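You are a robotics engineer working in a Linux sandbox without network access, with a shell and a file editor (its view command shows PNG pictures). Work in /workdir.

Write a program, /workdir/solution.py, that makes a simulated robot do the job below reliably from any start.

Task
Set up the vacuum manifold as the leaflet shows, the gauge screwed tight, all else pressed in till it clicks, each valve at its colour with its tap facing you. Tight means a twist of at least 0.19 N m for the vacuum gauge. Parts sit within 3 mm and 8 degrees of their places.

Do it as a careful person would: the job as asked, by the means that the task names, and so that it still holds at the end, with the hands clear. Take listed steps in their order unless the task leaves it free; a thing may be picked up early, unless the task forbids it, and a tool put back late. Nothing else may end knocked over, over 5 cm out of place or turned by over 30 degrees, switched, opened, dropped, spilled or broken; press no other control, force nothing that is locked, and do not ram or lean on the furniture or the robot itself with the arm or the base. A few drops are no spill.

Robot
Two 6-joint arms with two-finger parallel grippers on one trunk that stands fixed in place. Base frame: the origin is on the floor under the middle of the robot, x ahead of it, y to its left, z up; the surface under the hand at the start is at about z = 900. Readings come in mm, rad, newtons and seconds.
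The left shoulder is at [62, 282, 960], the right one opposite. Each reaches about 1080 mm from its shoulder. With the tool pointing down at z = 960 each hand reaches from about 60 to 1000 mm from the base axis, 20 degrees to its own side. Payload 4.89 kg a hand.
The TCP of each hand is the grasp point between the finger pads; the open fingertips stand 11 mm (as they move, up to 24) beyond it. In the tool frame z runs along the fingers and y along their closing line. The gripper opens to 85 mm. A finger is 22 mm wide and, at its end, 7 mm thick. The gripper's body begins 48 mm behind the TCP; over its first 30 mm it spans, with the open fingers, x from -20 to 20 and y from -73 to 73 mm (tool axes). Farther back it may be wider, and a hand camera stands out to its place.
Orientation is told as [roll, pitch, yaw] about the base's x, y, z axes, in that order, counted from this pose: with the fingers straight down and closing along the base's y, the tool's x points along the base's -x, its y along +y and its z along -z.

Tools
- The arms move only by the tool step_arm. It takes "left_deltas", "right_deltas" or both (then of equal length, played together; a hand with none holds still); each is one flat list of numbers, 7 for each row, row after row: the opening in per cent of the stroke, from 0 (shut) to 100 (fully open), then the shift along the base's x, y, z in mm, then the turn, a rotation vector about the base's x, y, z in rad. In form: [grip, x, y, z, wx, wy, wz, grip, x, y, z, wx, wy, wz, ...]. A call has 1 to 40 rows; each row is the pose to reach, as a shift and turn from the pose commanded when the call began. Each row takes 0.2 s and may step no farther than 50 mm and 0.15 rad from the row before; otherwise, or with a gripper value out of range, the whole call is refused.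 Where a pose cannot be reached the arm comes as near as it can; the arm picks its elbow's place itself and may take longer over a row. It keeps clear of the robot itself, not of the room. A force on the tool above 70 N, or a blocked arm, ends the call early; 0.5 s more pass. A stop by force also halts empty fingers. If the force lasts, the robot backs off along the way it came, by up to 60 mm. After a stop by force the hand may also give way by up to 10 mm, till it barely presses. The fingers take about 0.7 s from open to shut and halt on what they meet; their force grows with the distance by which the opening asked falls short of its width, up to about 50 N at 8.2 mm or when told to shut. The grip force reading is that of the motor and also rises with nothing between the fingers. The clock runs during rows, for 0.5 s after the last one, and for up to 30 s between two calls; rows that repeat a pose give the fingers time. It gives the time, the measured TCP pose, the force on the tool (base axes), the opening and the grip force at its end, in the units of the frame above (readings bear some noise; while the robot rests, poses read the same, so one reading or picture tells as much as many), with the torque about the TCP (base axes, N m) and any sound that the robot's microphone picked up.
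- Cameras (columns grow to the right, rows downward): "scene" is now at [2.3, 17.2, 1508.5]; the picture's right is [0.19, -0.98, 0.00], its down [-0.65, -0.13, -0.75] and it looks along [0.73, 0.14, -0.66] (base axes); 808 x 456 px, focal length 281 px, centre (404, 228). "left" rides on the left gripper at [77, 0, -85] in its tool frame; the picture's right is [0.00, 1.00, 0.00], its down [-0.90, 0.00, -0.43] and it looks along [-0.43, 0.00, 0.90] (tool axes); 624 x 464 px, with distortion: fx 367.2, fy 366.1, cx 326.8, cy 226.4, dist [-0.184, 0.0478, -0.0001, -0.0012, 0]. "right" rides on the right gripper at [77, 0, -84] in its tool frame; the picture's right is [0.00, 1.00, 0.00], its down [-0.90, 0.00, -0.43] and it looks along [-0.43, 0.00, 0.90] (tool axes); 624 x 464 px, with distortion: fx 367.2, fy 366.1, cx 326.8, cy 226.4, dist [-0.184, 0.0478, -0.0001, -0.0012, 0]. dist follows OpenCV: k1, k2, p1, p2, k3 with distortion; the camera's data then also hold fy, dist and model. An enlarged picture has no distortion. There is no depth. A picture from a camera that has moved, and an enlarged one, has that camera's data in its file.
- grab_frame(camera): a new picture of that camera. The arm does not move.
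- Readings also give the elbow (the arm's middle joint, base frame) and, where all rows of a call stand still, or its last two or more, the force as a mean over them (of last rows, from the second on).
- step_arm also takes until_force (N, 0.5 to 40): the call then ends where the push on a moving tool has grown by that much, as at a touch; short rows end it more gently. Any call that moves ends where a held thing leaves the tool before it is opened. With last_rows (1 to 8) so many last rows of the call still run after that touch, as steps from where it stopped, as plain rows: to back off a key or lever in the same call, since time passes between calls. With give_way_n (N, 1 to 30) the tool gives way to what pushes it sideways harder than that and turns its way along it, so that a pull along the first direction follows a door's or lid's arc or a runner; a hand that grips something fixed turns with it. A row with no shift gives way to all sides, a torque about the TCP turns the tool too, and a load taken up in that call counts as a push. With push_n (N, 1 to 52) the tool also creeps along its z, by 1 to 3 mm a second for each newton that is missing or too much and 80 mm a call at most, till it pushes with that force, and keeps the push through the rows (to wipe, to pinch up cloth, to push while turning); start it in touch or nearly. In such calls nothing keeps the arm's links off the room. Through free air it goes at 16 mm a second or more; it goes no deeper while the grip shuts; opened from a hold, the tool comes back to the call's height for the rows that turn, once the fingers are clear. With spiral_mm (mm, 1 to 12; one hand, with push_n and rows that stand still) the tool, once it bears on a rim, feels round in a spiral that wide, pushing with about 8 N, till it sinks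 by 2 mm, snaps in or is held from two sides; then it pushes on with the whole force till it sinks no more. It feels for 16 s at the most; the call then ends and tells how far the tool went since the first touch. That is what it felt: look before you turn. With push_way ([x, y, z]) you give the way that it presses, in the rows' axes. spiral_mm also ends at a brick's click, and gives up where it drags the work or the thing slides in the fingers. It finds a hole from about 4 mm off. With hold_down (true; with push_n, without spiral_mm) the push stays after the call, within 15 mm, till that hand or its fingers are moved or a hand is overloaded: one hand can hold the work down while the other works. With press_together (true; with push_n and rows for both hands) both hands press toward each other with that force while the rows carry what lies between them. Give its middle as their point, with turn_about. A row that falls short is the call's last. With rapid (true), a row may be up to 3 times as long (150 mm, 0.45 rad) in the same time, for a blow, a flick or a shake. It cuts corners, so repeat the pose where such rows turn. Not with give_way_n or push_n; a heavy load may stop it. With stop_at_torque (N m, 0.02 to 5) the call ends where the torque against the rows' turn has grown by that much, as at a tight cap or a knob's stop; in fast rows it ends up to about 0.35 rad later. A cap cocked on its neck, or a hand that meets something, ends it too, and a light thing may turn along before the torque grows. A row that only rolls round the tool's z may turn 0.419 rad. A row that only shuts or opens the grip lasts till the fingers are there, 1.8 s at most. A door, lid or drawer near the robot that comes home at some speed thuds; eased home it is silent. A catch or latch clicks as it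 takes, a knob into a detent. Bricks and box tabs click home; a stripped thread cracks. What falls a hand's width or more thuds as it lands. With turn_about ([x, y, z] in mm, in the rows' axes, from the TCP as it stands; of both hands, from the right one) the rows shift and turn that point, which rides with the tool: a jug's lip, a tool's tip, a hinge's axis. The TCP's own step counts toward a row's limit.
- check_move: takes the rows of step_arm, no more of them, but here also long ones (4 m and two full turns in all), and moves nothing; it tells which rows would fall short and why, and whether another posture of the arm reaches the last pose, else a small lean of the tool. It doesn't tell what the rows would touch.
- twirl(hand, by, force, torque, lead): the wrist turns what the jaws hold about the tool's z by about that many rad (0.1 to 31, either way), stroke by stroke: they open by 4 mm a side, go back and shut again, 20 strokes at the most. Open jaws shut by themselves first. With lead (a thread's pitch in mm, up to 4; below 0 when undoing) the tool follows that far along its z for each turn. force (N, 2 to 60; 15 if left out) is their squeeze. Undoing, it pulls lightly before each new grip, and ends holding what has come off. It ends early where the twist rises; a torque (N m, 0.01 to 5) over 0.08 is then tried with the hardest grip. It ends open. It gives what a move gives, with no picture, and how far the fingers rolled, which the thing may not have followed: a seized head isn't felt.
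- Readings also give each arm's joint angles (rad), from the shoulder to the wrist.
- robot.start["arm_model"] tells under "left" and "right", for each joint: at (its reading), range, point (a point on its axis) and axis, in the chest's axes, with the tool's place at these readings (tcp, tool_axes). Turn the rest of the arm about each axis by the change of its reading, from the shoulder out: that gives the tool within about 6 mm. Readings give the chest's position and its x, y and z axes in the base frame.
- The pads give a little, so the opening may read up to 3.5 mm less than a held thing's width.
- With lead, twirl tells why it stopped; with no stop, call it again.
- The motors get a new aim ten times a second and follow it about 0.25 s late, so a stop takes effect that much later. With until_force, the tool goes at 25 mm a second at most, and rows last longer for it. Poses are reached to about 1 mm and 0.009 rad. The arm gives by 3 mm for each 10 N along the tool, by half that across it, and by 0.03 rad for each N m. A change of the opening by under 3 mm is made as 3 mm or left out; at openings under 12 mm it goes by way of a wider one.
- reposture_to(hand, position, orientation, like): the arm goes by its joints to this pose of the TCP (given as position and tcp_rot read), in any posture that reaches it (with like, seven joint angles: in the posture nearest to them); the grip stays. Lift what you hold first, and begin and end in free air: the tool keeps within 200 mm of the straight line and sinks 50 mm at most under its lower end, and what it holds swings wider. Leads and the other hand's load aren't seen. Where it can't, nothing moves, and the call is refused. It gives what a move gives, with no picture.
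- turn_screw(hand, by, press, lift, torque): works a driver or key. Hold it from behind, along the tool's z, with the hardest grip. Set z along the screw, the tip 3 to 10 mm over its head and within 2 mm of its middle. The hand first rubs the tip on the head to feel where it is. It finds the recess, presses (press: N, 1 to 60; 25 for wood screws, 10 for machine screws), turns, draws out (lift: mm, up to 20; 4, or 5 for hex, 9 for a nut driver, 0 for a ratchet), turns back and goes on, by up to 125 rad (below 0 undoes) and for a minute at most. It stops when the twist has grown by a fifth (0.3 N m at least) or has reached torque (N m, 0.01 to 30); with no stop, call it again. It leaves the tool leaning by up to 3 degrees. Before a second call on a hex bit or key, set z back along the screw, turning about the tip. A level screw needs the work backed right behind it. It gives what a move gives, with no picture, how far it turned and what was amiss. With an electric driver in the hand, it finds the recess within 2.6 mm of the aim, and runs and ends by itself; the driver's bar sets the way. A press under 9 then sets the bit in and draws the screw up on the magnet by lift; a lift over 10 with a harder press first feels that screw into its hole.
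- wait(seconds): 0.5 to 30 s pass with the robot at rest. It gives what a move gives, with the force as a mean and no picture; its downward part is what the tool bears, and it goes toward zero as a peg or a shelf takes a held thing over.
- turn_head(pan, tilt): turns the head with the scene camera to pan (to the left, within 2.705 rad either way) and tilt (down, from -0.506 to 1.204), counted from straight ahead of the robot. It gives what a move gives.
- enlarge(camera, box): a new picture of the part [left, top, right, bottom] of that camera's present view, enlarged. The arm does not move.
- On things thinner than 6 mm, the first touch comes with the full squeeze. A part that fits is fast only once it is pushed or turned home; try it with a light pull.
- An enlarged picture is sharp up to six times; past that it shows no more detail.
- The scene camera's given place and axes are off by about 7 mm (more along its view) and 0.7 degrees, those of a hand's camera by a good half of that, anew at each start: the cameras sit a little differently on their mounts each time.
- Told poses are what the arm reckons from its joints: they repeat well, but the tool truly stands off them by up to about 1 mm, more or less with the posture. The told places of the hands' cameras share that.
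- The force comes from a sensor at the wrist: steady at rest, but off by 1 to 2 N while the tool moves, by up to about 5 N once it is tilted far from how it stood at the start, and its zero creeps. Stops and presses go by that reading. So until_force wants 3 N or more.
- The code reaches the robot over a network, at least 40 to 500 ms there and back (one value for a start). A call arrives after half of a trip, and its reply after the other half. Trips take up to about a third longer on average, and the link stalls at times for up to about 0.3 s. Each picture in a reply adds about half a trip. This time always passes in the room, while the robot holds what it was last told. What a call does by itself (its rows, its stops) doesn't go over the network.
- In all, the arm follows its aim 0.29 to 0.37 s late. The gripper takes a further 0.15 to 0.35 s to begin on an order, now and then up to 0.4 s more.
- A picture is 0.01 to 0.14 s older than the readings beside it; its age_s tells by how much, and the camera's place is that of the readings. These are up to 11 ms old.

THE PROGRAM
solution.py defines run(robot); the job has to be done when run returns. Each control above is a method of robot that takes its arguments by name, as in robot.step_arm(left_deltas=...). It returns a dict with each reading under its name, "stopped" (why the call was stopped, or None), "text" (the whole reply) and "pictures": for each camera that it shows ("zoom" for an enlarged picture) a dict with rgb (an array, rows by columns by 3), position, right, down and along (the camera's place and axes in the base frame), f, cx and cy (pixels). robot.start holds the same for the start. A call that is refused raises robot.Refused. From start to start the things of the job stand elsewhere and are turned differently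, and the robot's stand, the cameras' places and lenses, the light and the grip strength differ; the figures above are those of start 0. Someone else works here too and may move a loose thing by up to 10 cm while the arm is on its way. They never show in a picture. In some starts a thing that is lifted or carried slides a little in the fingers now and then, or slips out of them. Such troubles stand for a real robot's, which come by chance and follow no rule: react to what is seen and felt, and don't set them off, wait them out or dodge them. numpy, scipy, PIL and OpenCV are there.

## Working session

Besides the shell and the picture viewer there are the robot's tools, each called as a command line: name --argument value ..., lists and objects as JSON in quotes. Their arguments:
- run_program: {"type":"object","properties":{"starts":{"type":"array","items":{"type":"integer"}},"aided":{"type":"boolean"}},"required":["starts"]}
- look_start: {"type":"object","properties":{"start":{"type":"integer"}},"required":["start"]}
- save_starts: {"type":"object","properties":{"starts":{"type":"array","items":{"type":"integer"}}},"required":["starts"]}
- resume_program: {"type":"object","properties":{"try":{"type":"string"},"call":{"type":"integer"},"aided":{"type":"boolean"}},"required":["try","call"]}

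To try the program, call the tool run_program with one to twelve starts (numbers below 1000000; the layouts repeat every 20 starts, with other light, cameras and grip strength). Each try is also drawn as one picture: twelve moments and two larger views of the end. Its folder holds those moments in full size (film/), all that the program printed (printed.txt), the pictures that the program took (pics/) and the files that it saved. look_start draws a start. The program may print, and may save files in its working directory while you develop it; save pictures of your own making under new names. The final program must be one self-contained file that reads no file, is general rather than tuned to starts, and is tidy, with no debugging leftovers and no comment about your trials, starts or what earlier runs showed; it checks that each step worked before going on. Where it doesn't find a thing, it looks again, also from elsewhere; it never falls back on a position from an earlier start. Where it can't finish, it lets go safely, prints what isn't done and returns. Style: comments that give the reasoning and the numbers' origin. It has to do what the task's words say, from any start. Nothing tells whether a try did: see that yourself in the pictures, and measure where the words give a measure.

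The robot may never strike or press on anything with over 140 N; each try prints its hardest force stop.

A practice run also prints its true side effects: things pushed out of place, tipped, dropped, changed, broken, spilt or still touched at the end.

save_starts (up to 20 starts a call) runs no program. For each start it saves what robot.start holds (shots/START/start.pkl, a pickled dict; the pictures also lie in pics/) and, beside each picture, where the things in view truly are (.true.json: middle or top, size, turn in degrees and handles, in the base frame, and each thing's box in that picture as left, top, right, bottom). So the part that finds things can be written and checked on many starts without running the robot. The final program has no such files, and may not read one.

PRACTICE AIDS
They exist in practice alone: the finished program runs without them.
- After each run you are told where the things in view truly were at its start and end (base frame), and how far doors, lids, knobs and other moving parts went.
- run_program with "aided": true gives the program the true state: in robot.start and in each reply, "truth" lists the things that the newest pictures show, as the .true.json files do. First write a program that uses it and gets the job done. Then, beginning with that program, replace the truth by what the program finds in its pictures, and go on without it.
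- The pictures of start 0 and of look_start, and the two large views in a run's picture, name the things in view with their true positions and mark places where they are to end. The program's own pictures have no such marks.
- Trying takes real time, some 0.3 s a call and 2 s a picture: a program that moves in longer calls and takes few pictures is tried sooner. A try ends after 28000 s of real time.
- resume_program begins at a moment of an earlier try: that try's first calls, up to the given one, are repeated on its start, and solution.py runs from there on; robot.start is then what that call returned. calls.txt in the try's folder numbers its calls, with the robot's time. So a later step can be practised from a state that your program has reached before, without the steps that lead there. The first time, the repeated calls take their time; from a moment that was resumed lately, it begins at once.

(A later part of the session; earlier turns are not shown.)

```bash
cd /workdir && cat src/30_view.py src/40_arm.py
```

```text
# ---------------------------------------------------------------------------
# Pictures, and fitting shapes to their edges.
# ---------------------------------------------------------------------------
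# Brightness and two colour differences; the colour ones count more, as they
# mark a part's border but not a shadow's.
CHANNELS = np.array([[0.33, 0.34, 0.33], [1.0, 0.0, -1.0], [-0.6, 1.2, -0.6]], np.float32)


# Bounds on log(red / green), log(blue / green) and brightness, with the bench's
# white as 1.  They lie half way between the things' measured colours.
COLOURS = {
    "red": ((0.55, 9), (-0.6, 0.5), (0.1, 9)),
    "yellow": ((-0.05, 0.5), (-9, -0.6), (0.1, 9)),
    "brass": ((0.08, 0.7), (-9, -0.3), (0.03, 9)),
    "green": ((-9, -0.4), (-9, -0.2), (0.05, 9)),
    "blue": ((-9, -0.15), (0.4, 9), (0.15, 9)),
    "black": ((-0.14, 0.2), (-0.2, 0.13), (-9, 0.42)),
    "dark": ((-0.24, 0.2), (-0.2, 0.2), (-9, 0.6)),  # glossy black, which mirrors the tray
    "white": ((-0.15, 0.2), (-0.3, 0.12), (0.45, 9)),
    "mauve": ((-0.2, 0.3), (-0.1, 0.35), (0.25, 9)),
    "tray": ((-0.45, -0.13), (0.09, 0.36), (0.15, 0.8)),
}


def colour_map(rgb, colour):
    """How well (0 to 1) pixels, divided by the bench's white, show a colour."""
    r, g, b = np.moveaxis(np.log(rgb + 0.02), -1, 0)  # 0.02 keeps dark grain out
    # Seen through plastic, mauve is so faint that only its lack of green tells it.
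    match = np.clip((r + b - 2 * g) / 0.09, 0, 1) if colour == "mauve" else 1.0
    for value, (low, high) in zip((r - g, b - g, rgb.max(-1)), COLOURS[colour]):
        match = match * np.clip(0.5 + np.minimum(value - low, high - value) / 0.1, 0, 1)
    return match


def bench_white(rgb):
    """The colour of the bench top: the bright part of a picture that is full of it."""
    pixels = rgb[::4, ::4].reshape(-1, 3).astype(np.float32)
    order = np.argsort(pixels.sum(1))
    return np.median(pixels[order[len(order) * 6 // 10:len(order) * 9 // 10]], 0)


class View:
    """An undistorted picture with its camera's pose, and the bench's colour in it."""

    def __init__(self, picture, camera, white):
        self.camera, self.white = camera, white
        self.f = picture["f"]
        self.centre = vec(picture["cx"], picture["cy"]) - 0.5  # pixel middles
        self.rgb = cv2.GaussianBlur(picture["rgb"].astype(np.float32), (0, 0), 0.8)
        self.size = vec(*self.rgb.shape[1::-1])
        self.screens = []  # (pose, shapes) of what may hide things
        self.tool = None  # the pose of the hand that took it

    def pixels(self, points):
        """Pixels of points in the camera's frame."""
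        return self.centre + self.f * points[..., :2] / np.maximum(points[..., 2:], 1.0)

    def project(self, points):
        return self.pixels(apply(inv(self.camera), points))

    def ray(self, pixels):
        flat = (np.asarray(pixels, float) - self.centre) / self.f
        return np.concatenate([flat, np.ones_like(flat[..., :1])], -1) @ self.camera[:3, :3].T

    def at_height(self, pixels, z):
        ray, eye = self.ray(pixels), self.camera[:3, 3]
        return eye + ray * (z - eye[2]) / np.minimum(ray[..., 2:], -1e-3)

    def shows(self, points, margin=3):
        """Which points (camera frame) lie in the picture with nothing in front."""
        pixels = self.pixels(points)
        seen = ((pixels > margin) & (pixels < self.size - margin)).all(1) & (points[:, 2] > 20)
        for place, shapes in self.screens:
            back = inv(place) @ self.camera
            seen &= ~hidden(shapes, apply(back, points), back[:3, 3])
        return seen

    def colours(self, pixels):
        flat = pixels.reshape(-1, pixels.shape[-2], 2).astype(np.float32)
        values = cv2.remap(self.rgb, flat, None, cv2.INTER_LINEAR, borderMode=cv2.BORDER_REPLICATE)
        return values.reshape(pixels.shape[:-1] + (3,))

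    def blobs(self, colour, z, smallest, largest):
        """Middles (pixels) of the patches of a colour whose area in mm2, if they lie at
        height z, is in this range; the largest first."""
        mask = (colour_map(self.rgb / self.white, colour) > 0.5).astype(np.uint8)
        _, _, stats, middles = cv2.connectedComponentsWithStats(mask)
        depth = apply(inv(self.camera), self.at_height(middles, z))[:, 2]
        areas = stats[:, cv2.CC_STAT_AREA] * (depth / self.f) ** 2
        return [middles[i] for i in np.argsort(-areas) if i and smallest < areas[i] < largest]


def match_edges(view, shapes, place, reach, gap):
    """Search across each visible edge of the shapes (posed in the camera's frame)
    for the picture's edge, up to `reach` mm away.  Gives the model points, the
    edge normals, the pixels found, the edges' strength (0 to 1) and mm per pixel."""
    points, tangents = outline(shapes, inv(place)[:3, 3], gap)
    seen = view.shows(apply(place, points))
    points, tangents = points[seen], tangents[seen]
    if len(points) < 4:
        return None
    local = apply(place, points)
    pixels = view.pixels(local)
    along = unit(view.pixels(apply(place, points + 0.1 * tangents)) - pixels)
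    normals = along[:, ::-1] * (1, -1)
    scale = np.median(local[:, 2]) / view.f
    span = max(reach / scale, 2.5)
    stride = max(1.0, span / 12)
    offsets = stride * np.arange(-math.ceil(span / stride) - 2, math.ceil(span / stride) + 3)
    line = pixels[:, None] + normals[:, None] * offsets[:, None]
    # Three parallel profiles: their mean has less grain, and their difference
    # gives away edges that cross the model's instead of following it.
    side = along[:, None] * 1.5 * stride
    left, middle, right = (view.colours(line + k * side) @ CHANNELS.T for k in (-1, 0, 1))
    profile = (left + middle + right) / 3
    light = profile[..., 0].mean(1, keepdims=True) + 25
    across = norm(profile[:, 2:] - profile[:, :-2]) / light
    crossing = norm(right - left)[:, 1:-1] / light / 1.5
    inner = across[:, 1:-1]
    clean = np.maximum(inner - crossing[:, 1:-1], 0)
    strength = clean ** 2 / (clean ** 2 + 0.05 ** 2)
    peaks = (inner >= across[:, :-2]) & (inner >= across[:, 2:])
    merit = peaks * strength * clean ** 0.3 * np.exp(-(offsets[2:-2] / span) ** 2)
    rows, best = np.arange(len(points)), merit.argmax(1)
    a, b, c = (across[rows, best + k] for k in range(3))
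    fine = np.clip(0.5 * (a - c) / np.minimum(a - 2 * b + c, -1e-6), -0.5, 0.5)
    found = pixels + normals * (offsets[best + 2] + fine * stride)[:, None]
    return points, normals, found, (strength * peaks)[rows, best], scale


def fit(sights, start, prior, reaches, gap=1.2):
    """Adjust parameters till the models' edges lie on the pictures' edges.

    sights: (view, shapes, function from parameters to pose in the camera's frame).
    prior: function from parameters to residuals in standard deviations.
    Gives the parameters and, for each sight, the share of edges that match."""
    x, tiny = np.array(start, float), 1e-4
    for reach in reaches:
        trials = [x] + list(x + tiny * np.eye(len(x)))
        columns, weights, tolerances = [], [], []
        for view, shapes, place in sights:
            match = match_edges(view, shapes, place(x), reach, gap)
            if match:
                points, normals, found, strength, scale = match
                columns.append([((view.pixels(apply(place(t), points)) - found) * normals).sum(1)
                                * scale for t in trials])
                # Errors of neighbouring edge points aren't independent; 0.15 mm plus
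                # half a pixel each gives the priors their due.
                weights.append(strength / (0.15 + 0.5 * scale) ** 2)
                tolerances.append(np.full(len(points), max(0.3 * reach, 0.6 * scale)))
        if not columns:
            break
        errors, weight, tolerance = (np.concatenate(v, -1) for v in (columns, weights, tolerances))
        beliefs = np.array([prior(t) for t in trials])
        J, K = (errors[1:] - errors[0]).T / tiny, (beliefs[1:] - beliefs[0]).T / tiny
        change = np.zeros(len(x))
        for _ in range(4):  # reweighting drops the edges that belong to something else
            w = weight / (1 + ((errors[0] + J @ change) / tolerance) ** 2) ** 2
            change = -np.linalg.solve(J.T @ (J * w[:, None]) + K.T @ K + 1e-3 * np.eye(len(x)),
                                      J.T @ (w * errors[0]) + K.T @ beliefs[0])
        x = x + change
    return x, [agreement(view, shapes, place(x), gap) for view, shapes, place in sights]


def agreement(view, shapes, place, gap=1.2):
    """Share of the model's visible edges that have a picture edge right at them, less
    where the colours are wrong.  True fits give 0.5 to 0.9, false ones up to 0.3."""
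    match = match_edges(view, shapes, place, 0.6, gap)
    if not match:
        return 0.0
    points, normals, found, strength, scale = match
    pixels = view.pixels(apply(place, points))
    miss = ((pixels - found) * normals).sum(1) * scale
    paint = [colour_map(view.colours(view.pixels(points)) / view.white, colour).mean()
             for colour, points in painted(view, shapes, place)]
    return float(strength * np.exp(-(miss / (0.25 + 0.7 * scale)) ** 2) @ shares(pixels * scale, gap)
                 * (0.25 + 0.75 * np.mean(paint or 1)))


def shares(points, gap):
    """Weights that sum to 1, by which points that crowd within a gap count as one.  Else
    any straight edge would do for all the rings of a part that is seen from the side."""
    weights = 1 / np.maximum(1 - norm(points[:, None] - points) / gap, 0).sum(1)
    return weights / weights.sum()


def painted(view, shapes, place, margin=3):
    """Each colour that should show, with its points in the camera's frame."""
    for colour, points in patches(shapes, inv(place)[:3, 3]).items():
        points = apply(place, points)
        points = points[view.shows(points, margin)]
        if len(points):
            yield colour, points


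def refine(view, shapes, guess, slack, reach, gap=1.0, belief=lambda T: []):
    """How well shapes fit a view at their best pose near a guess, and that pose.
    `slack` is how far off the guess may be: three shifts and three turns.
    `belief` gives more that is known of a pose, in standard deviations."""
    x, scores = fit([(view, shapes, lambda x: inv(view.camera) @ nudged(guess, x))], np.zeros(6),
                    lambda x: np.r_[x / slack, belief(nudged(guess, x))],
                    np.geomspace(reach, 0.5, 7), gap)
    return scores[0], nudged(guess, x)


def best_of(results):
    return max(results, key=lambda result: result[0], default=(0.0, None))


def edge_maps(image):
    """For eight directions, how clear an edge (0 to 1) runs across each pixel."""
    channels = image @ CHANNELS.T
    light = cv2.blur(channels[..., 0], (7, 7)) + 25
    gx, gy = (cv2.Sobel(channels, cv2.CV_32F, *order) / 4 for order in ((1, 0), (0, 1)))
    maps = []
    for a in np.arange(8) * math.pi / 8:
        cos, sin = math.cos(a), math.sin(a)
        clean = np.maximum(norm(cos * gx + sin * gy) - 1.5 * norm(cos * gy - sin * gx), 0) / light
        maps.append(clean ** 2 / (clean ** 2 + 0.08 ** 2))
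    return np.array(maps)


def search(view, shapes, poses, shifts, tolerance, gap=None):
    """Try each pose with each shift.  Gives (score, pose) for each pose's best
    shift, best first.  Edges count when they are within about `tolerance` mm."""
    eye, gap = inv(view.camera), gap or 1.5 * tolerance
    depth = np.median([apply(eye, T[:3, 3])[2] for T in poses])
    shrink = min(1.0, depth / view.f / tolerance)
    small = cv2.resize(view.rgb, None, fx=shrink, fy=shrink, interpolation=cv2.INTER_AREA)
    colours = list(dict.fromkeys(shape.colour for shape in shapes if shape.colour))
    maps = list(edge_maps(small)) + [colour_map(small / view.white, c) for c in colours]
    maps = np.pad(np.array(maps), ((0, 0), (1, 1), (1, 1)))  # nothing counts outside the picture
    moves, ranked = (shifts @ eye[:3, :3].T).astype(np.float32), []

    def read(layers, points):
        pixels = (view.pixels(points.astype(np.float32) + moves[:, None]) + 0.5) * shrink + 1
        u, v = (np.clip(pixels[..., k], 0, maps.shape[2 - k] - 1).astype(int) for k in (0, 1))
        return maps[layers, v, u]

    for T in poses:
        place = eye @ T
        points, tangents = outline(shapes, inv(place)[:3, 3], gap)
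        seen = view.shows(apply(place, points), margin=-1e6)
        if seen.sum() < 6:
            continue
        points, tangents = apply(place, points[seen]), tangents[seen] @ place[:3, :3].T
        along = view.pixels(points + 0.1 * tangents) - view.pixels(points)
        directions = np.round(np.arctan2(along[:, 0], -along[:, 1]) * 8 / math.pi).astype(int) % 8
        paint = [read(8 + colours.index(c), p).mean(1) for c, p in painted(view, shapes, place, -1e6)]
        weights = shares(view.pixels(points) * depth / view.f, gap)
        score = read(directions, points) @ weights * (0.25 + 0.75 * np.mean(paint or [1], 0))
        ranked.append((float(score.max()), shift(shifts[score.argmax()]) @ T))
    return sorted(ranked, key=lambda entry: -entry[0])


# ---------------------------------------------------------------------------
# The arms: reach, motion, fingers and cameras.
# ---------------------------------------------------------------------------
STROKE = 85.3
# The hand camera as it is meant to sit; Hand.mount holds how it really sits.
MOUNT = pose(axes_from(vec(-0.43, 0, 0.903), Y), (77, 0, -84.3))


TOUCH = 4.0  # N: just above the noise of a moving tool


class Trouble(Exception):
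    """A step didn't work; the caller may look again and retry."""


class Link:
    """The robot's controls, with the newest readings kept."""

    def __init__(self, robot):
        self.robot, self.start, self.readings = robot, robot.start, dict(robot.start)
        self.clicked = False  # whether the microphone has picked up a push fit going home

    def call(self, name, **arguments):
        try:
            reply = getattr(self.robot, name)(**arguments)
        except self.robot.Refused as reason:
            raise Trouble(f"{name} was refused: {reason}")
        self.readings.update(reply)
        self.clicked |= bool(re.search("heard:.*(snap|click)", reply["text"]))
        return reply


class Chain:
    """One arm's kinematics, from the model that the robot gives."""

    def __init__(self, start, side):
        model = start["arm_model"][side]
        self.used = [i for i, (low, high) in enumerate(model["range"]) if high > low]
        chest = pose(np.array(start["chest axes"], float).T, start["chest position"])
        self.home = np.array(model["at"])[self.used]
        self.range = np.array(model["range"])[self.used]
        self.points = apply(chest, np.array(model["point"])[self.used])
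        self.axes = unit(np.array(model["axis"])[self.used] @ chest[:3, :3].T)
        self.tool = chest @ pose(np.array(model["tool_axes"]).T, model["tcp"])
        self.roll_sense = np.sign(self.axes[5] @ self.tool[:3, 2])

    def forward(self, joints):
        """The tool's pose, and each joint's point and axis."""
        T, points, axes = np.eye(4), [], []
        for point, axis, change in zip(self.points, self.axes, joints - self.home):
            points.append(apply(T, point))
            axes.append(T[:3, :3] @ axis)
            R = rot(axis * change)
            T = T @ pose(R, point - R @ point)
        return T @ self.tool, np.array(points), np.array(axes)

    def solve(self, goal):
        """Joint angles for a pose, in the posture of the start, or None.  The last
        joint only rolls the tool, so five joints place and aim it first."""
        joints = self.home.copy()
        for _ in range(40):
            T, points, axes = self.forward(joints)
            # 200 mm per rad weighs the aim like the position: it is the hand's length.
            error = np.r_[goal[:3, 3] - T[:3, 3], 200 * (goal[:3, 2] - T[:3, 2])]
            if norm(error) < 0.5:
                roll = heading(T[:3, :3].T @ goal[:3, 0])
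                joints[5] = wrap(joints[5] + self.roll_sense * roll)
                return joints
            J = np.c_[np.cross(axes, T[:3, 3] - points), 200 * np.cross(axes, T[:3, 2])][:5].T
            change = np.linalg.solve(J.T @ J + 25 * np.eye(5), J.T @ error)
            joints[:5] += change * min(1, 0.4 / np.abs(change).max())
        return None

    def outward(self, point):
        """The level direction from the arm's foot to a point."""
        return unit((point - self.points[0]) * (1, 1, 0))

    def reaches(self, goal):
        """Whether a pose is reached with room to spare: the model is good to 6 mm,
        which an elbow bent by 0.3 rad covers, and a wrist near straight would flip."""
        joints = self.solve(goal)
        return (joints is not None and joints[2] > 0.3 and math.sin(joints[4]) > 0.35
                and np.all(np.abs(joints - self.range.mean(1)) < np.ptp(self.range, axis=1) / 2 - 0.1))


class Hand:
    def __init__(self, link, side):
        self.link, self.side = link, side
        self.chain = Chain(link.start, side)
        self.lens = link.start["pictures"][side]
        self.mount, self.white = MOUNT, bench_white(self.lens["rgb"])
        self.aim = self.tool  # the pose last commanded: rows count from it
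        self.opening, self.pad_sights = STROKE, []
        self.part = self.grasp = None  # what it holds, and that part's pose in the tool's frame

    def read(self, name):
        return np.array(self.link.readings[f"{self.side}_{name}"], float)

    @property
    def tool(self):
        return pose(Rotation.from_euler("xyz", self.read("tcp_rot")).as_matrix() @ DOWN,
                    self.read("position"))

    @property
    def width(self):
        return float(self.read("gripper_width"))

    def play(self, poses, **options):
        """One call of step_arm through these poses."""
        grip, rows = float(np.clip(100 * self.opening / STROKE, 0, 100)), []
        for T in poses:
            rows += [grip, *(T[:3, 3] - self.aim[:3, 3]), *rotvec(T[:3, :3] @ self.aim[:3, :3].T)]
        reply = self.link.call("step_arm", **{f"{self.side}_deltas": [float(v) for v in rows]},
                               **options)
        self.aim = self.tool if reply["stopped"] else poses[-1]
        return reply

    def path(self, stops, stride):
        """Poses along straight ways through these stops.  The tool rolls the way
        round that keeps the last joint inside its range."""
        poses = []
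        for start, goal in zip([self.aim, *stops], stops):
            swing = unit(np.cross(start[:3, 2], goal[:3, 2])) * angle(start[:3, 2], goal[:3, 2])
            roll = heading((rot(swing) @ start[:3, :3]).T @ goal[:3, 0])
            first, last = self.chain.solve(start), self.chain.solve(goal)
            if first is not None and last is not None:
                needed = self.chain.roll_sense * (last[5] - first[5])
                roll += 2 * math.pi * round((needed - roll) / (2 * math.pi))
            way = goal[:3, 3] - start[:3, 3]
            count = math.ceil(max(norm(way) / stride, math.hypot(norm(swing), roll) / 0.135) - 1e-6)
            poses += [pose(rot(t * swing) @ start[:3, :3] @ rot(t * roll * Z), start[:3, 3] + t * way)
                      for t in (np.arange(count) + 1) / max(count, 1)]
        return poses

    def move(self, *stops, stride=40.0):
        """Go through free air; `stride` is mm per row of 0.2 s."""
        poses = self.path(stops, stride) + [stops[-1]] * 2
        for first in range(0, len(poses), 22):  # 22 rows stay under half a turn
            reply = self.play(poses[first:first + 22])
            if reply["stopped"]:
                raise Trouble(f"the {self.side} arm was stopped: {reply['stopped']}")
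        if norm(self.tool[:3, 3] - stops[-1][:3, 3]) > 5:
            self.aim = self.tool
            raise Trouble(f"the {self.side} arm fell short of its goal")

    def feel(self, goal, force=TOUCH, stride=2.0):
        """Go slowly, and stop at a touch.  Tells whether there was one."""
        poses = self.path([goal], max(stride, norm(goal[:3, 3] - self.aim[:3, 3]) / 36))
        return bool(self.play(poses + [goal], until_force=force)["stopped"])

    def approach(self, goal):
        """Go down among things, any of which may have been moved since it was seen."""
        start = self.aim
        if self.feel(goal, 6.0, 5.0):
            self.back_off(start)
            raise Trouble(f"the {self.side} hand met something on its way")

    def back_off(self, goal):
        """After a touch.  Empty fingers first open a little, as they may have wedged
        something between them, and would carry it off."""
        if not self.part:
            self.grip(self.opening + 6)
        self.move(goal, stride=10)

    def grip(self, opening):
        self.opening = min(opening, STROKE)
        self.play([self.aim] * 2)

    def look(self, at=None, span=None):
        """A picture from the hand's camera, whole or `span` mm wide about a point."""
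        height, width = self.lens["rgb"].shape[:2]
        box = vec(0, 0, width, height)
        if at is not None:
            point = apply(inv(self.tool @ self.mount), at)
            flat = point[:2] / max(point[2], 30)
            pixel = (vec(self.lens["cx"], self.lens["cy"])
                     + self.lens["f"] * flat * (1 + self.lens["dist"][0] * min(flat @ flat, 0.6)))
            # Past six times there is no more detail.
            half = box[2:] / 2 * np.clip(self.lens["f"] * span / max(point[2], 30) / width, 1 / 6, 1)
            pixel = np.clip(pixel, half, box[2:] - half)
            box = np.r_[pixel - half, pixel + half]
        reply = self.link.call("enlarge", camera=self.side, box=box.tolist())
        view = View(reply["pictures"]["zoom"], self.tool @ self.mount, self.white)
        # The pads look a little thicker than they read; their edges mustn't count as a part's.
        view.tool, view.screens = self.tool, [(self.tool, fingers(max(self.width - 1.2, 0)))]
        return view

    def see_pads(self):
        """Find roughly how the camera really sits from the pads, whose place is known.
        A wide and a narrow opening together fix its distance as well as its direction."""
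        self.pad_sights = []
        for opening in (14, 60):
            self.grip(opening)
            view = self.look(apply(self.tool, (0, 0, 5)), opening + 60)
            view.camera, view.screens = self.mount, []
            self.pad_sights.append((view, pads(self.width)))
        _, offset = search(*self.pad_sights[1], [np.eye(4)], grid((10, 10, 14), 0.8), 0.8)[0]
        self.mount = inv(offset) @ self.mount
        self.calibrate([], np.eye(4))

    def calibrate(self, views, manifold):
        """Fit the camera's mount to the pads and to views of the manifold: seen from
        near and far, that fixes the camera's aim, which the pads alone leave open by
        half a degree.  Gives the worst agreement and the manifold's pose."""
        def mount(x):
            return self.mount @ step6(x)

        sights = [(view, shapes, lambda x: inv(mount(x))) for view, shapes in self.pad_sights]
        sights += [(view, MANIFOLD, lambda x, T=view.tool: inv(T @ mount(x)) @ nudged(manifold, x[6:]))
                   for view in views]
        slack = np.r_[3, 3, 3, 0.006, 0.006, 0.006, on_surface(5, 0.02, 5)]
        x, scores = fit(sights, np.zeros(12), lambda x: x / slack, (3, 2, 1.5, 1, 0.7, 0.5, 0.4, 0.4)[
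            0 if views else 2:], gap=0.8)
        self.mount = mount(x)
        return min(scores), nudged(manifold, x[6:])


def upright(point, yaw=0.0):
    """Tool pose with the fingers straight down; at yaw 0 the camera is on the robot's side."""
    return pose(rot(yaw * Z) @ DOWN, point)
```

```bash
cd /workdir && cat src/50_bench.py src/60_plan.py
```

```text
# ---------------------------------------------------------------------------
# What is known of the bench, and finding it in pictures.
# ---------------------------------------------------------------------------
BENCH_HEIGHT = 900  # as the robot's description has it, till the manifold is measured
GOOD_FIT = 0.42  # between the agreement of false and of true fits
CLOSE = 190  # mm from the camera, at which the fingers still clear all that stands on the tray


def level(x, y, z, yaw=0.0):
    return pose(rot(yaw * Z), (x, y, z))


def on_surface(shift_mm, turn_rad, height_mm=0.5):
    """Slack of a thing that stands level."""
    return vec(shift_mm, shift_mm, height_mm, 0.002, 0.002, turn_rad)


def find_level(view, shapes, near, reach, yaws, tolerance, height_mm=0.5):
    """Search for a thing that stands level, within `reach` (x, y) of a pose."""
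    ranked = search(view, shapes, [near @ turn(yaw * Z) for yaw in yaws],
                    grid((*reach, 0), tolerance), tolerance, gap=3 * tolerance)
    return best_of(refine(view, shapes, guess, on_surface(tolerance * 2, 0.05, height_mm),
                          2 * tolerance, gap=tolerance) for _, guess in ranked[:3])


class Bench:
    def __init__(self):
        self.tray = self.manifold = self.holder = self.rack = self.leaflet = None
        self.fitted = {}  # name: (part, pose in the manifold's frame)
        self.loose = []  # (part, pose) as last seen
        self.phantoms = []  # (part, pose) of finds that a closer look didn't bear out

    @property
    def floor(self):
        return self.tray[2, 3]

    def places(self, part):
        return [T for p, T in self.loose if p is part]

    def others(self, part, place):
        """The loose parts but this one; those of one kind are told apart by their places."""
        return [(p, T) for p, T in self.loose
                if p is not part or KIT[part] > 1 and norm(p.middle(T) - p.middle(place)) > 12]

    def note(self, part, place):
        self.loose = self.others(part, place) + [(part, place)]

    def forget(self, part, place):
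        self.loose = self.others(part, place)

    def believes(self, view, part, place, score):
        """Whether a fit is good enough.  Where one proved false before, it has to be sure, or
        come from close by."""
        doubted = norm(view.camera[:3, 3] - part.middle(place)) > CLOSE + 30 and any(
            p is part and norm(p.middle(T) - p.middle(place)) < 8 and T[:3, 2] @ place[:3, 2] > 0.9
            for p, T in self.phantoms)
        return score > (part.sure if doubted else part.least)

    def in_rack(self, part, place):
        if part not in RACKED_AT or self.rack is None or place[2, 2] < 0.65:
            return False
        x, y, z = apply(inv(self.rack) @ place, -TIP * Z)
        return RACK[0].distance(vec(x, y, 17)) < 0 and z < RACK[0].high[2] - 4

    def racked(self):
        return [(part, T) for part, T in self.loose if self.in_rack(part, T)]

    def on_manifold(self, place):
        return place[2, 2] > 0.9 and place[2, 3] > self.manifold[2, 3] - 4

    def assembly(self):
        """The manifold's shapes, with the round trunks of the parts that are on it."""
        return MANIFOLD + [Rod(part.trunk.low, part.trunk.high, part.trunk.radii[0], at=T[:3, 3], rims=(1,))
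                           for part, T in self.fitted.values()]

    def fixtures(self):
        """(pose, solids) of what is large enough to hide a part or to carry it."""
        body = [Block((-34, -167, -70), (26, 127, -12)), Block((-54, -155, -70), (46, 122, -52)),
                Block((-9, -192, -70), (1, -160, -28))]
        found = [(self.manifold, body), (self.holder, solids(HOLDER)), (self.rack, RACK)]
        return [(T, shapes) for T, shapes in found if T is not None]

    def screens(self):
        return (self.fixtures() + self.board()
                + [(self.manifold @ T, part.shapes) for part, T in self.fitted.values()])

    def ground(self):
        return [(self.tray, [Block((-150, -420, -99), (150, 420, 0)),
                             Block((-2000, -2000, -99), (2000, 2000, -TRAY_FLOOR))])]

    def board(self):
        """The leaflet with the wedge under it."""
        if self.leaflet is None:
            return []
        return [(self.leaflet @ turn(math.pi / 6 * Y), [Block((0, 0, 0), (120, 420, 302))])]

    def obstacles(self, without=None, ground=True):
        """(pose, solids) of all that the arms must keep off."""
        fixed = [Block((sx * 143, -420, -9), (sx * 150, 420, 8)) for sx in (-1, 1)]
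        fixed += [Block((-150, sy * 413, -9), (150, sy * 420, 8)) for sy in (-1, 1)]
        fixed += [Block((222, -2000, -99), (900, 2000, 700))]  # the shelf and all under it
        found = [(self.tray, fixed)] + self.screens() + self.ground() * ground
        if self.manifold is not None:
            found.append((self.manifold, [Block((-8, -160, -20), (8, 108, 0))]))
        return found + [(T, p.shapes) for p, T in (self.others(*without) if without else self.loose)]

    def levels(self, point, R):
        """Heights at which a part seen about here, and turned like this, may have its
        lowest point: on a surface or, upright, in one of the holder's holes."""
        inside = (np.abs(apply(inv(self.tray), point))[:2] - (150, 420)).max()
        found = [self.floor] * bool(inside < 20) + [self.floor - TRAY_FLOOR] * bool(inside > -5)
        for T, shapes in self.fixtures():
            top = vec(*apply(inv(T), point)[:2], shapes[0].high[2])
            if shapes[0].distance(top) < 8:
                height = apply(T, top)[2]
                found += [height] + [height - TIP] * bool(T is self.holder and R[2, 2] > 0.9)
        return found

    def within_bounds(self, point):
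        """Whether a point is on the open bench, short of the shelf."""
        x, y, _ = apply(inv(self.tray), point)
        return -400 < x < 215 and abs(y) < 650

    def plausible(self, view, part, place):
        """Whether a part would show fairly whole there, and not be inside a fixture, have
        its tip in the bench, or lean steeply with no fixture to lean on.  A column has no
        colour to go by, so half of one would fit any straight edge."""
        body = apply(place, part.hull[part.hull[:, 2] >= 0])
        room = clearance(self.fixtures(), body).min()
        steep = 0.55 < abs(place[2, 2]) < 0.97 and not (part is GAUGE and 0 < place[2, 2] < 0.75)
        return (room > -4 and (room < 5 or not steep)
                and apply(place, -TIP * Z)[2] > self.floor - TRAY_FLOOR - 1
                and view.shows(apply(inv(view.camera), body)).mean() > (0.85 if part is COLUMN else 0.55))

    def resting(self, view, part, pixel):
        """The poses in which a part may rest with its mark at a pixel."""
        point = view.at_height(pixel, self.floor + 12)
        return [pose(R, view.at_height(pixel, height + (R @ part.mark)[2] - part.foot(pose(R))) - R @ part.mark)
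                for R in part.rests for height in self.levels(point, R)]

    def guesses(self, view, part, pixel):
        """Rough poses, best first, of a part that was sighted at a pixel."""
        # The patch's middle may be nearly half the part's width from its mark.
        ranked = search(view, part.shapes, self.resting(view, part, pixel),
                        grid((0.45 * part.width, 0.45 * part.width, 0), part.grain), part.grain)
        return (T for score, T in ranked if score > 0.15 and self.plausible(view, part, T))

    def settle(self, view, part, guess):
        """Fit a part to a view, knowing that it rests on something."""
        height = min(self.levels(part.middle(guess), guess), key=lambda z: abs(z - part.foot(guess)))
        score, place = refine(view, part.shapes, guess, vec(4, 4, 4, 0.2, 0.2, 0.2), 2.1 * part.grain,
                              belief=lambda T: [(part.foot(T) - height) / 0.3])
        return score * self.plausible(view, part, place), place

    def sightings(self, view, part):
        """Pixels at which a telling colour of a loose part shows on the bench.  The
        manifold's holes and dots don't count, nor do the parts on it or in the rack."""
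        taken = list(apply(self.manifold, [BOSS] + PORTS + [p + (-21, 0, -12) for p in PORTS]))
        for other, T in self.racked() + [(p, self.manifold @ T) for p, T in self.fitted.values()]:
            taken += list(apply(T, between(0 * Z, other.length * Z, 10)))
        if part in RACKED_AT:  # their colours are also found on the other parts
            taken += [apply(T, other.mark) for other, T in self.loose if other is not part]
        for colour, sizes in part.signs.items():
            for pixel in view.blobs(colour, self.floor, *sizes):
                point = view.at_height(pixel, self.floor + 12)
                tops = [view.at_height(pixel, z + 12) for z in self.levels(point, DOWN)]
                if (self.within_bounds(point) and view.shows(apply(inv(view.camera), tops)).any()
                        and all(norm(view.at_height(pixel, p[2]) - p) > 11 for p in taken)):
                    yield pixel

    def known(self, view, part, pixel):
        """Poses of the known parts that account for a sighting."""
        marks = [(apply(T, part.mark), T) for T in self.places(part)]
        return [T for mark, T in marks if norm(view.at_height(pixel, mark[2]) - mark) < 11 + part.width / 5]

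    def spot(self, view, part, pixel):
        """(agreement, pose) of the part at a sighting."""
        return best_of(self.settle(view, part, T) for T in itertools.islice(self.guesses(view, part, pixel), 6))


def find_racked(view, part, rack):
    """(agreement, pose) of each part of this kind that may stand in the rack."""
    cells = [rack @ shift(cell + (0, 0, RACKED_AT[part])) for cell in grid((40, 60, 0), 20)]
    found = []
    for _, guess in search(view, part.shapes, cells, grid((10, 10, 0), 1.0), 1.0)[:12]:
        # A few edges that peep out beside a finger would match anything.
        top = apply(inv(view.camera) @ guess, part.trunk.ends[1].edges(None, 3)[0])
        if view.shows(top).mean() > 0.5 and all(norm(guess[:3, 3] - T[:3, 3]) > 20 for _, T in found):
            found.append(fit_standing(view, part, guess))
    return found


def find_wedged(view, hole):
    """(agreement, pose) of a column that has fallen back into a hole and stuck there askew:
    the more it leans, the less deep it gets."""
    poses = [hole @ turn(yaw * Z) @ turn(lean * Y) @ shift(0, 0, 28 * lean - 25)
             for yaw in YAWS for lean in np.arange(0.25, 0.8, 0.1)]
    return best_of(refine(view, COLUMN.shapes, guess, vec(2, 2, 2, 0.1, 0.1, 0.1), 3)
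                   for _, guess in search(view, COLUMN.shapes, poses, grid((3, 3, 3), 1.5), 1.2)[:3])


def fit_standing(view, part, guess):
    """Fit a part that stands in a hole.  One that was knocked may lean by up to 8 degrees;
    then only its top fits, so that stays while leans are tried.  They have to be plainly better."""
    slack, top = vec(3, 3, 0.6, 0.015, 0.015, 0.05), shift(part.length * Z)
    score, place = refine(view, part.shapes, guess, slack, 3)
    if 0.6 * part.least < score < part.sure:
        erect = pose(axes_from(Z, place[:3, 0]), (place @ top)[:3, 3])
        better = best_of(refine(view, part.shapes, erect @ turn(lean * line) @ inv(top), slack, 2)
                         for lean in (0.07, 0.14) for line in FLATS)
        if better[0] > score + 0.05:
            return better
    return score, place


def clearance(obstacles, points):
    """Each point's distance from the nearest obstacle."""
    nearest = np.full(points.shape[:-1], np.inf)
    flat = points.reshape(-1, 3)
    centre = flat.mean(0)
    radius = norm(flat - centre).max()
    for T, shapes in obstacles:
        back = inv(T)
        near = [s for s in solids(shapes) if s.distance(apply(back, centre)) < radius + 70]
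        local = apply(back, points) if near else None
        for shape in near:
            nearest = np.minimum(nearest, shape.distance(local))
    return nearest


# ---------------------------------------------------------------------------
# Planning: clear ways, places to look from, and grasps.
# ---------------------------------------------------------------------------
def up(T, mm):
    return shift(0, 0, mm) @ T


def back(T, mm):
    """A tool pose drawn back along its fingers."""
    return T @ shift(0, 0, -mm)


def arm_room(hand, T, obstacles):
    """Room round the forearm and the wrist, which are at most 58 mm in radius."""
    joints = hand.chain.solve(T)
    if joints is None:
        return np.inf
    points = hand.chain.forward(joints)[1]
    spine = np.concatenate([between(a, b, 30) for a, b in zip(points[2:5], points[3:])] + [points[2:]])
    return clearance(obstacles, spine).min() - 58


def within_reach(hand, T):
    """T, drawn toward the arm's foot as far as the arm needs."""
    inward = -hand.chain.outward(T[:3, 3])
    return next((shift(mm * inward) @ T for mm in range(0, 300, 20)
                 if hand.chain.reaches(shift(mm * inward) @ T)), T)


def travel(hand, goal, bench):
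    """Go to a pose by a way that is clear of all that is known, and high enough to
    pass over loose things that aren't: the tallest stands 73 mm above the tray."""
    obstacles = bench.obstacles()
    points = hull(fingers(max(hand.width, hand.opening)) + WRIST, 12)
    if hand.part:
        points = np.r_[points, apply(hand.grasp, hand.part.hull)]
    ways = [[goal]] if norm(goal[:3, 3] - hand.aim[:3, 3]) < 60 else []
    for height in bench.floor + vec(85, 130, 175, 220, 300):
        ways.append([within_reach(hand, up(T, max(0, height - apply(T, points)[:, 2].min())))
                     for T in (hand.aim, goal)] + [goal])
    for stops in ways:
        room = [min(clearance(obstacles, apply(T, points)).min(), arm_room(hand, T, obstacles))
                for T in [hand.aim] + hand.path(stops, 25) + [goal]]
        if min(room) > min(12, room[0] - 1, max(room[-1] - 1, 2)):
            if len(stops) > 1 and stops[-2][2, 3] > goal[2, 3] + 5:
                hand.move(*stops[:-1])
                return hand.approach(goal)
            return hand.move(*stops)
    raise Trouble(f"there is no clear way for the {hand.side} arm")


def vantage(hand, bench, point, distance, yaw=0.0, lean=0.0):
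    """A tool pose whose camera looks at a point from this distance.  At yaw 0 it looks
    from the robot's side.  The tool leans, or turns, further where the arm needs it."""
    obstacles = bench.obstacles()
    points = hull(fingers(hand.opening) + WRIST, 12)
    outward = hand.chain.outward(point)
    for extra, spin in itertools.product((0, 0.2, 0.4, 0.6), (0, -0.5, 0.5)):
        R = rot(extra * np.cross(outward, Z)) @ rot((yaw + spin) * Z) @ rot(-lean * Y) @ DOWN
        T = pose(R, point - R @ apply(hand.mount, (0, 0, distance)))
        if (hand.chain.reaches(T) and arm_room(hand, T, obstacles) > 15
                and clearance(obstacles, apply(T, points)).min() > 15):
            return T
    raise Trouble(f"the {hand.side} hand has no place to look from")


# A planned grasp: its cost, the tool's pose, the part's width there, and the opening
# to come with: 3.5 mm to spare on each side, and not under 12 mm, as smaller openings
# go by way of a wider one.
class Grasp(collections.namedtuple("Grasp", "cost tool width")):
    @property
    def opening(self):
        return max(self.width + 7, 12.5)


LEANS = np.radians((0, -15, 15, -30, 30))


def grasps(place, holds):
    """All the ways to take a part by these holds.  Leaning the tool, and taking the
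    part near a pad's edge, each add to the cost."""
    axis = place[:3, 2]
    for hold in holds:
        point, reach = apply(place, hold.point), fingertips(hold.width)
        if hold.line is not None:
            lines = [place[:3, :3] @ hold.line]
        elif abs(axis[2]) > 0.8:
            lines = [place[:3, :3] @ line for line in FLATS[:6]]
        else:
            lines = [rot(lean * axis) @ unit(np.cross(axis, Z)) for lean in LEANS]
        for line, lean, side in itertools.product(lines, LEANS, (1, -1)):
            z = rot(lean * line) @ unit(line[2] * line - Z)
            R = axes_from(z, side * np.cross(line, z))
            if angle(z, -Z) < 0.7:
                for offset, depth in itertools.product(hold.offsets, hold.depths):
                    cost = hold.cost + 2 * angle(z, -Z) + 0.08 * abs(offset) + 0.3 * (hold.depths[0] - depth)
                    yield Grasp(cost, pose(R, point - R @ (offset, 0, reach - depth)), hold.width)


@functools.lru_cache(None)
def finger_points(width, opening):
    """Points on the hand at an opening, with the fingers as long as at this width."""
    longer = vec(0, 0, fingertips(width) - fingertips(opening))
    boxes = fingers(opening)
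    return np.r_[hull(boxes[0::4], 3), hull(boxes[1::4], 4), hull(boxes[2::4] + boxes[3::4] + WRIST, 9)] + longer


def best_grasp(hand, bench, part, place, candidates):
    """The cheapest grasp that the arm reaches and that leaves room round the fingers."""
    ground, others = bench.ground(), bench.obstacles(without=(part, place), ground=False)
    body = apply(place, hull(part.shapes, 1.5))
    # A small cost on turning keeps the choice from flipping between looks.
    ranked = sorted((g._replace(cost=g.cost + 0.1 * angle(g.tool[:3, 0], hand.aim[:3, 0]))
                     for g in candidates), key=lambda g: g.cost)
    best = None
    for grasp in ranked:
        if best and grasp.cost >= best.cost:
            break
        T, points = grasp.tool, finger_points(grasp.width, grasp.opening)
        if clearance(ground, apply(T, points)).min() < 0.7:
            continue
        room = clearance(others, apply(T, points)).min()
        cost = grasp.cost + 1.2 * max(0, 3.5 - room)
        if room < 0.3 or best and cost >= best.cost:
            continue
        # Nothing of the part but the place of the hold may meet the shutting fingers.
        if clearance([(T, fingers(grasp.width + 2.4) + fingers(grasp.opening))], body).min() < 0.3:
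            continue
        way = np.concatenate([apply(back(T, mm), points) for mm in (8, 18, 35)])
        if (clearance(others, way).min() > min(room, 2) - 0.3 and hand.chain.reaches(T)
                and hand.chain.reaches(back(T, 55)) and arm_room(hand, T, others) > 10):
            best = grasp._replace(cost=cost)
    return best
```

```bash
cd /workdir && cat src/70_scout.py
```

```text
# ---------------------------------------------------------------------------
# Finding things, and finding them again.
# ---------------------------------------------------------------------------
SMALL_TURNS = np.radians(np.arange(-12, 13, 4))
EMPTY = 2.0  # mm: fingers that shut further than this hold nothing
SIDES = (0.0, -0.9, 0.9)  # yaws to look from, one after the other
# Four pictures cover the tray and the bench in front of it; these are their middles.
OUTLOOKS = ((40, 0, 0), (40, 330, 0), (-190, 0, 0), (40, -300, 0))


class Scout:
    """The two hands as eyes.  One works at a time, while the other waits aside."""

    def __init__(self, robot):
        self.link, self.bench = Link(robot), Bench()
        self.left, self.right = Hand(self.link, "left"), Hand(self.link, "right")

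    def park(self, hand):
        """In front of its own shoulder, higher than anything on the bench."""
        place = upright(vec(390, math.copysign(370, hand.chain.points[0][1]), BENCH_HEIGHT + 310))
        if self.bench.tray is None:
            hand.move(place)
        elif norm(hand.aim[:3, 3] - place[:3, 3]) > 5:
            travel(hand, place, self.bench)

    def go(self, hand, goal):
        self.park(self.right if hand is self.left else self.left)
        travel(hand, goal, self.bench)

    def face(self, hand, point, distance, yaw=0.0, lean=0.0):
        if not hand.part:
            hand.opening = STROKE  # open fingers hide the least
        self.go(hand, vantage(hand, self.bench, point, distance, yaw, lean))

    def look(self, hand, at=None, span=None):
        """A view that knows what stands in the way of loose parts."""
        view = hand.look(at, span)
        view.screens += self.bench.screens()
        return view

    def find_tray(self):
        """Search the head's picture for the tray, over all of the bench in reach."""
        picture = self.link.start["pictures"]["scene"]
        for pan in (0.0, 0.3, -0.3, None):
            camera = pose(axes_from(vec(*picture["along"]), vec(*picture["right"])), picture["position"])
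            view = View(picture, camera, bench_white(picture["rgb"]))
            score, tray = find_level(view, TRAY, level(750, 0, BENCH_HEIGHT + TRAY_FLOOR), (250, 280),
                                     SMALL_TURNS, 8)
            # This camera is coarse, and the arms hide some of the rim.
            if score > 0.3:
                self.bench.tray = level(*tray[:3, 3], heading(tray[:3, 0]))
                return
            if pan is not None:
                self.park(self.left)
                self.park(self.right)
                self.link.call("turn_head", pan=pan, tilt=0.7)
                picture = self.link.call("grab_frame", camera="scene")["pictures"]["scene"]
        raise Trouble("the tray wasn't found")

    def locate(self, hand, name, shapes, near, reach, span, height_mm=0.5):
        """Find a fixture near a pose on the tray: first in a whole picture, then in an
        enlarged one.  Gives its pose and both views."""
        for yaw in SIDES:
            self.face(hand, near[:3, 3], 360, yaw)
            wide = hand.look()
            wide.white = hand.white = bench_white(wide.rgb)
            _, place = find_level(wide, shapes, near, reach, SMALL_TURNS, 3, height_mm)
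            close = hand.look(place[:3, 3], span)
            score, place = refine(close, shapes, place, on_surface(3, 0.02, height_mm), 2.5, gap=1.5)
            if score > GOOD_FIT:
                return place, wide, close
        raise Trouble(f"the {name} wasn't found")

    def find_manifold(self, hand):
        bench = self.bench
        bench.manifold, _, far = self.locate(hand, "manifold", bench.assembly(),
                                             up(bench.tray, MANIFOLD_HEIGHT), (120, 150), 360, 4.0)
        return far

    def set_up(self, hand):
        """Calibrate a hand's camera; the manifold's height gives the tray's."""
        bench = self.bench
        for _ in range(3):
            self.park(hand)
            hand.see_pads()
            far = self.find_manifold(hand)
            self.face(hand, apply(bench.manifold, (0, -25, 0)), CLOSE)
            score, manifold = hand.calibrate([far, hand.look()], bench.manifold)
            if score > GOOD_FIT:
                bench.manifold, bench.tray[2, 3] = manifold, manifold[2, 3] - MANIFOLD_HEIGHT
                return
        raise Trouble(f"the {hand.side} camera couldn't be calibrated")

    def fit_tray(self, view):
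        score, tray = find_level(view, TRAY, self.bench.tray, (45, 45), np.radians((-3, 0, 3)), 2.5, 0.1)
        if score > GOOD_FIT:
            self.bench.tray = tray

    def find_rack(self):
        """The rack stands in the right half of the tray, with the gauge and the columns."""
        bench = self.bench
        rack, wide, close = self.locate(self.right, "rack", RACK, bench.tray @ shift(0, -280, 0),
                                        (120, 150), 230)
        self.fit_tray(wide)
        bench.loose = [(part, T) for part, T in bench.loose if not bench.in_rack(part, T)]
        bench.rack = rack
        close.screens.append((rack, RACK))
        bench.loose += [(part, T) for part in RACKED_AT for score, T in find_racked(close, part, rack)
                        if score > part.least]
        for hole in COLUMN_HOLES:
            if all(norm((rack @ hole - T)[:2, 3]) > 12 for _, T in bench.racked()):
                score, place = find_wedged(close, rack @ hole)
                if score > COLUMN.least:
                    bench.note(COLUMN, place)

    def find_leaflet(self):
        """It stands beyond the tray's left end, where the left forearm may meet it."""
        bench = self.bench
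        near = bench.tray @ shift(0, 480, -TRAY_FLOOR)
        for yaw in (0.7, 1.1):
            self.face(self.left, apply(near, (80, 80, 100)), 560, yaw, 0.45)
            score, place = find_level(self.left.look(), LEAFLET, near, (240, 100),
                                      np.radians(np.arange(-10, 31, 2.5)), 5)
            if score > 0.3:
                bench.leaflet = place
                return

    def find_holder(self):
        """The holder lies in the left half of the tray, with most loose parts about it."""
        bench = self.bench
        bench.holder, wide, _ = self.locate(self.left, "holder", HOLDER, bench.tray @ shift(0, 280, 0),
                                            (120, 150), 230)
        self.fit_tray(wide)
        wide.screens += bench.screens()
        self.survey(self.left, wide)

    def unplaced(self, part):
        """How many parts of this kind are neither fitted nor held."""
        placed = [p for p, _ in self.bench.fitted.values()] + [self.left.part, self.right.part]
        return KIT[part] - placed.count(part)

    def wanted(self, sought):
        """The kinds of parts to look out for.  The gauge and the columns are hard to tell
        from other things, and are only looked for by name."""
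        return [part for part in KIT if self.unplaced(part) and (part is sought or part not in RACKED_AT)]

    def survey(self, hand, wide, sought=None):
        """Enlarge each patch of a telling colour that no known part accounts for.  Gives
        the doubtful finds of the sought part, best first."""
        bench, enlarged, doubts = self.bench, [], []
        for part in self.wanted(sought):
            for pixel in bench.sightings(wide, part):
                point = wide.at_height(pixel, bench.floor + 12)
                if not bench.known(wide, part, pixel) and all(norm(point - p) > 15 for p in enlarged):
                    doubts += self.inspect(hand, point, part)
                    enlarged.append(point)
        return [place for score, place, part in sorted(doubts, key=lambda entry: -entry[0]) if part is sought]

    def inspect(self, hand, point, sought):
        """Bring up to date what is known of the parts in a close-up about a point.  Gives
        (agreement, pose, part) of the finds that are too faint to go by."""
        bench = self.bench
        view = self.look(hand, point, 160 if sought in RACKED_AT else 120)
        kinds = self.wanted(sought)
        expected = [(part, T) for part, T in bench.loose if part in kinds and bench.plausible(view, part, T)]
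        found = [(*bench.settle(view, part, T), part) for part, T in expected]
        for part, T in expected:
            bench.forget(part, T)
        for score, place, part in found:
            if score > part.sure:
                bench.note(part, place)
        found += [(*bench.spot(view, part, pixel), part) for part in kinds
                  for pixel in bench.sightings(view, part) if not bench.known(view, part, pixel)]
        doubts = []
        for score, place, part in sorted(found, key=lambda entry: entry[0]):
            if score > 0.6 * part.least:
                if bench.believes(view, part, place, score):
                    bench.note(part, place)
                else:
                    doubts.append((score, place, part))
        return doubts

    def nearer(self, point):
        return self.left if apply(inv(self.bench.tray), point)[1] > -20 else self.right

    def hunt(self, part, count, outlooks, yaws=(0.0,)):
        """Look over the bench till so many loose parts of this kind are known.  In dim
        light a part and a shadow look alike from afar, so the camera goes close."""
        bench = self.bench
        for yaw, outlook in itertools.product(yaws, apply(bench.tray, outlooks)):
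            doubts = []
            if len(bench.places(part)) < count:
                with contextlib.suppress(Trouble):  # there are other places to look from
                    hand = self.nearer(outlook)
                    self.face(hand, outlook, 330, yaw)
                    doubts = self.survey(hand, self.look(hand), part)
            for point in map(part.middle, doubts[:2]):
                if len(bench.places(part)) < count:
                    with contextlib.suppress(Trouble):
                        self.face(self.nearer(point), point, CLOSE, yaw)
                        self.inspect(self.nearer(point), point, part)

    def seek(self, part):
        """The places of the loose parts of this kind.  If none is known, look all over the
        bench, then from other sides, for what hides behind the holder or the manifold."""
        if part in RACKED_AT and not self.bench.places(part):
            self.find_rack()
        self.hunt(part, 1, OUTLOOKS, (0.0, -1.4, 1.4))
        if not self.bench.places(part):
            raise Trouble(f"no {part.name} was found")
        return self.bench.places(part)

    def find_again(self, hand, part, place):
        """Look at a loose part from close by; it may have been moved."""
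        bench = self.bench
        if bench.in_rack(part, place) or bench.on_manifold(place):
            view = self.look(hand, apply(place, (0, 0, part.length)), 110)
            score, found = fit_standing(view, part, place)
            bench.forget(part, place)
            if score > part.least:
                bench.note(part, found)
        else:
            self.inspect(hand, part.middle(place), part)
        for found in bench.places(part):
            if norm(part.middle(found) - part.middle(place)) < 25:
                return found
        bench.phantoms.append((part, place))
        raise Trouble(f"the {part.name} isn't where it was")

    def check_manifold(self, hand, point):
        """Fit the manifold afresh in this hand's own view, from close by: the errors of
        the arm and the camera then drop out between the held part and its port."""
        bench = self.bench
        view = hand.look(point, 190)
        view.screens += [(bench.manifold @ T, part.shapes) for part, T in bench.fitted.values()]
        if hand.part:
            view.screens.append((hand.tool @ hand.grasp, hand.part.shapes))
        score, found = refine(view, bench.assembly(), bench.manifold, on_surface(2, 0.003, 0.7), 2.5, gap=0.7)
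        if score < GOOD_FIT:
            raise Trouble("the manifold isn't where it was")
        bench.manifold = found

    def check_width(self, hand):
        if hand.width < EMPTY:
            part, hand.part = hand.part, None
            raise Trouble(f"the {part.name} slipped from the {hand.side} hand")

    def check_load(self, hand):
        """Fit the held part in the hand's own view: it shifts as the fingers shut, and
        it may slide later.  Whatever it does, its axis stays midway between the pads."""
        self.check_width(hand)
        part, tool = hand.part, hand.tool
        guess = tool @ hand.grasp
        view = hand.look(part.middle(guess), part.length + 50)
        score, found = refine(view, part.shapes, guess, vec(2, 2, 2, 0.05, 0.05, 0.05), 3, gap=0.6,
                              belief=lambda T: apply(inv(tool) @ T, (0 * Z, 30 * Z))[:, 1] / 0.3)
        if score < 0.35:  # lower than GOOD_FIT, as the pads hide the clearest edges
            raise Trouble(f"the {part.name} doesn't sit as it should in the {hand.side} hand")
        # One picture tells the distance only to about 1.5 mm.  The grasp told it to
        # about 0.6 mm, unless the part has plainly moved since.
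        sight = unit(part.middle(found) - view.camera[:3, 3])
        moved = part.middle(found) - part.middle(guess)
        doubt = 0.6 + norm(np.cross(moved, sight))
        hand.grasp = inv(tool) @ shift(-sight * (moved @ sight) * 1.5 ** 2 / (1.5 ** 2 + doubt ** 2)) @ found

    def watch_seat(self, hand, part, seat, sides):
        """For each of these sides (None is where the hand is), the pose of a part that stands
        on a seat, or None.  The hole fixes it sideways, so one picture tells height and turn."""
        bench = self.bench
        for side in sides:
            try:
                if side is not None:
                    self.face(hand, part.middle(bench.manifold @ seat), CLOSE, side)
                self.check_manifold(hand, apply(bench.manifold, seat[:3, 3]))
            except Trouble:
                continue
            home = bench.manifold @ seat
            view = hand.look(part.middle(home), part.length + 60)
            poses = [home @ turn(yaw * Z) for yaw in (YAWS if part in VALVES.values() else [0])]
            guesses = [T for _, T in search(view, part.shapes, poses, np.outer(np.arange(TIP + 1), Z), 1)]
            score, found = best_of(refine(view, part.shapes, T, vec(0.3, 0.3, 2, 0.01, 0.01, 0.1), 2.5, gap=0.7)
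                                   for T in [home] + guesses[:1])
            yield found if score > part.least else None

    def sits_wrong(self, hand, part, seat):
        """Whether pictures show a fitted part standing proud or turned; one good view clears
        it.  A part that is home reads up to 3 mm high, a valve that isn't about 7 mm."""
        wrong = False
        for found in self.watch_seat(hand, part, seat, (None, *SIDES)):
            if found is not None:
                error = inv(self.bench.manifold @ seat) @ found
                wrong = error[2, 3] > 3.5 or part in VALVES.values() and abs(heading(error[:3, 0])) > 0.11
                if not wrong:
                    break
        return wrong
```

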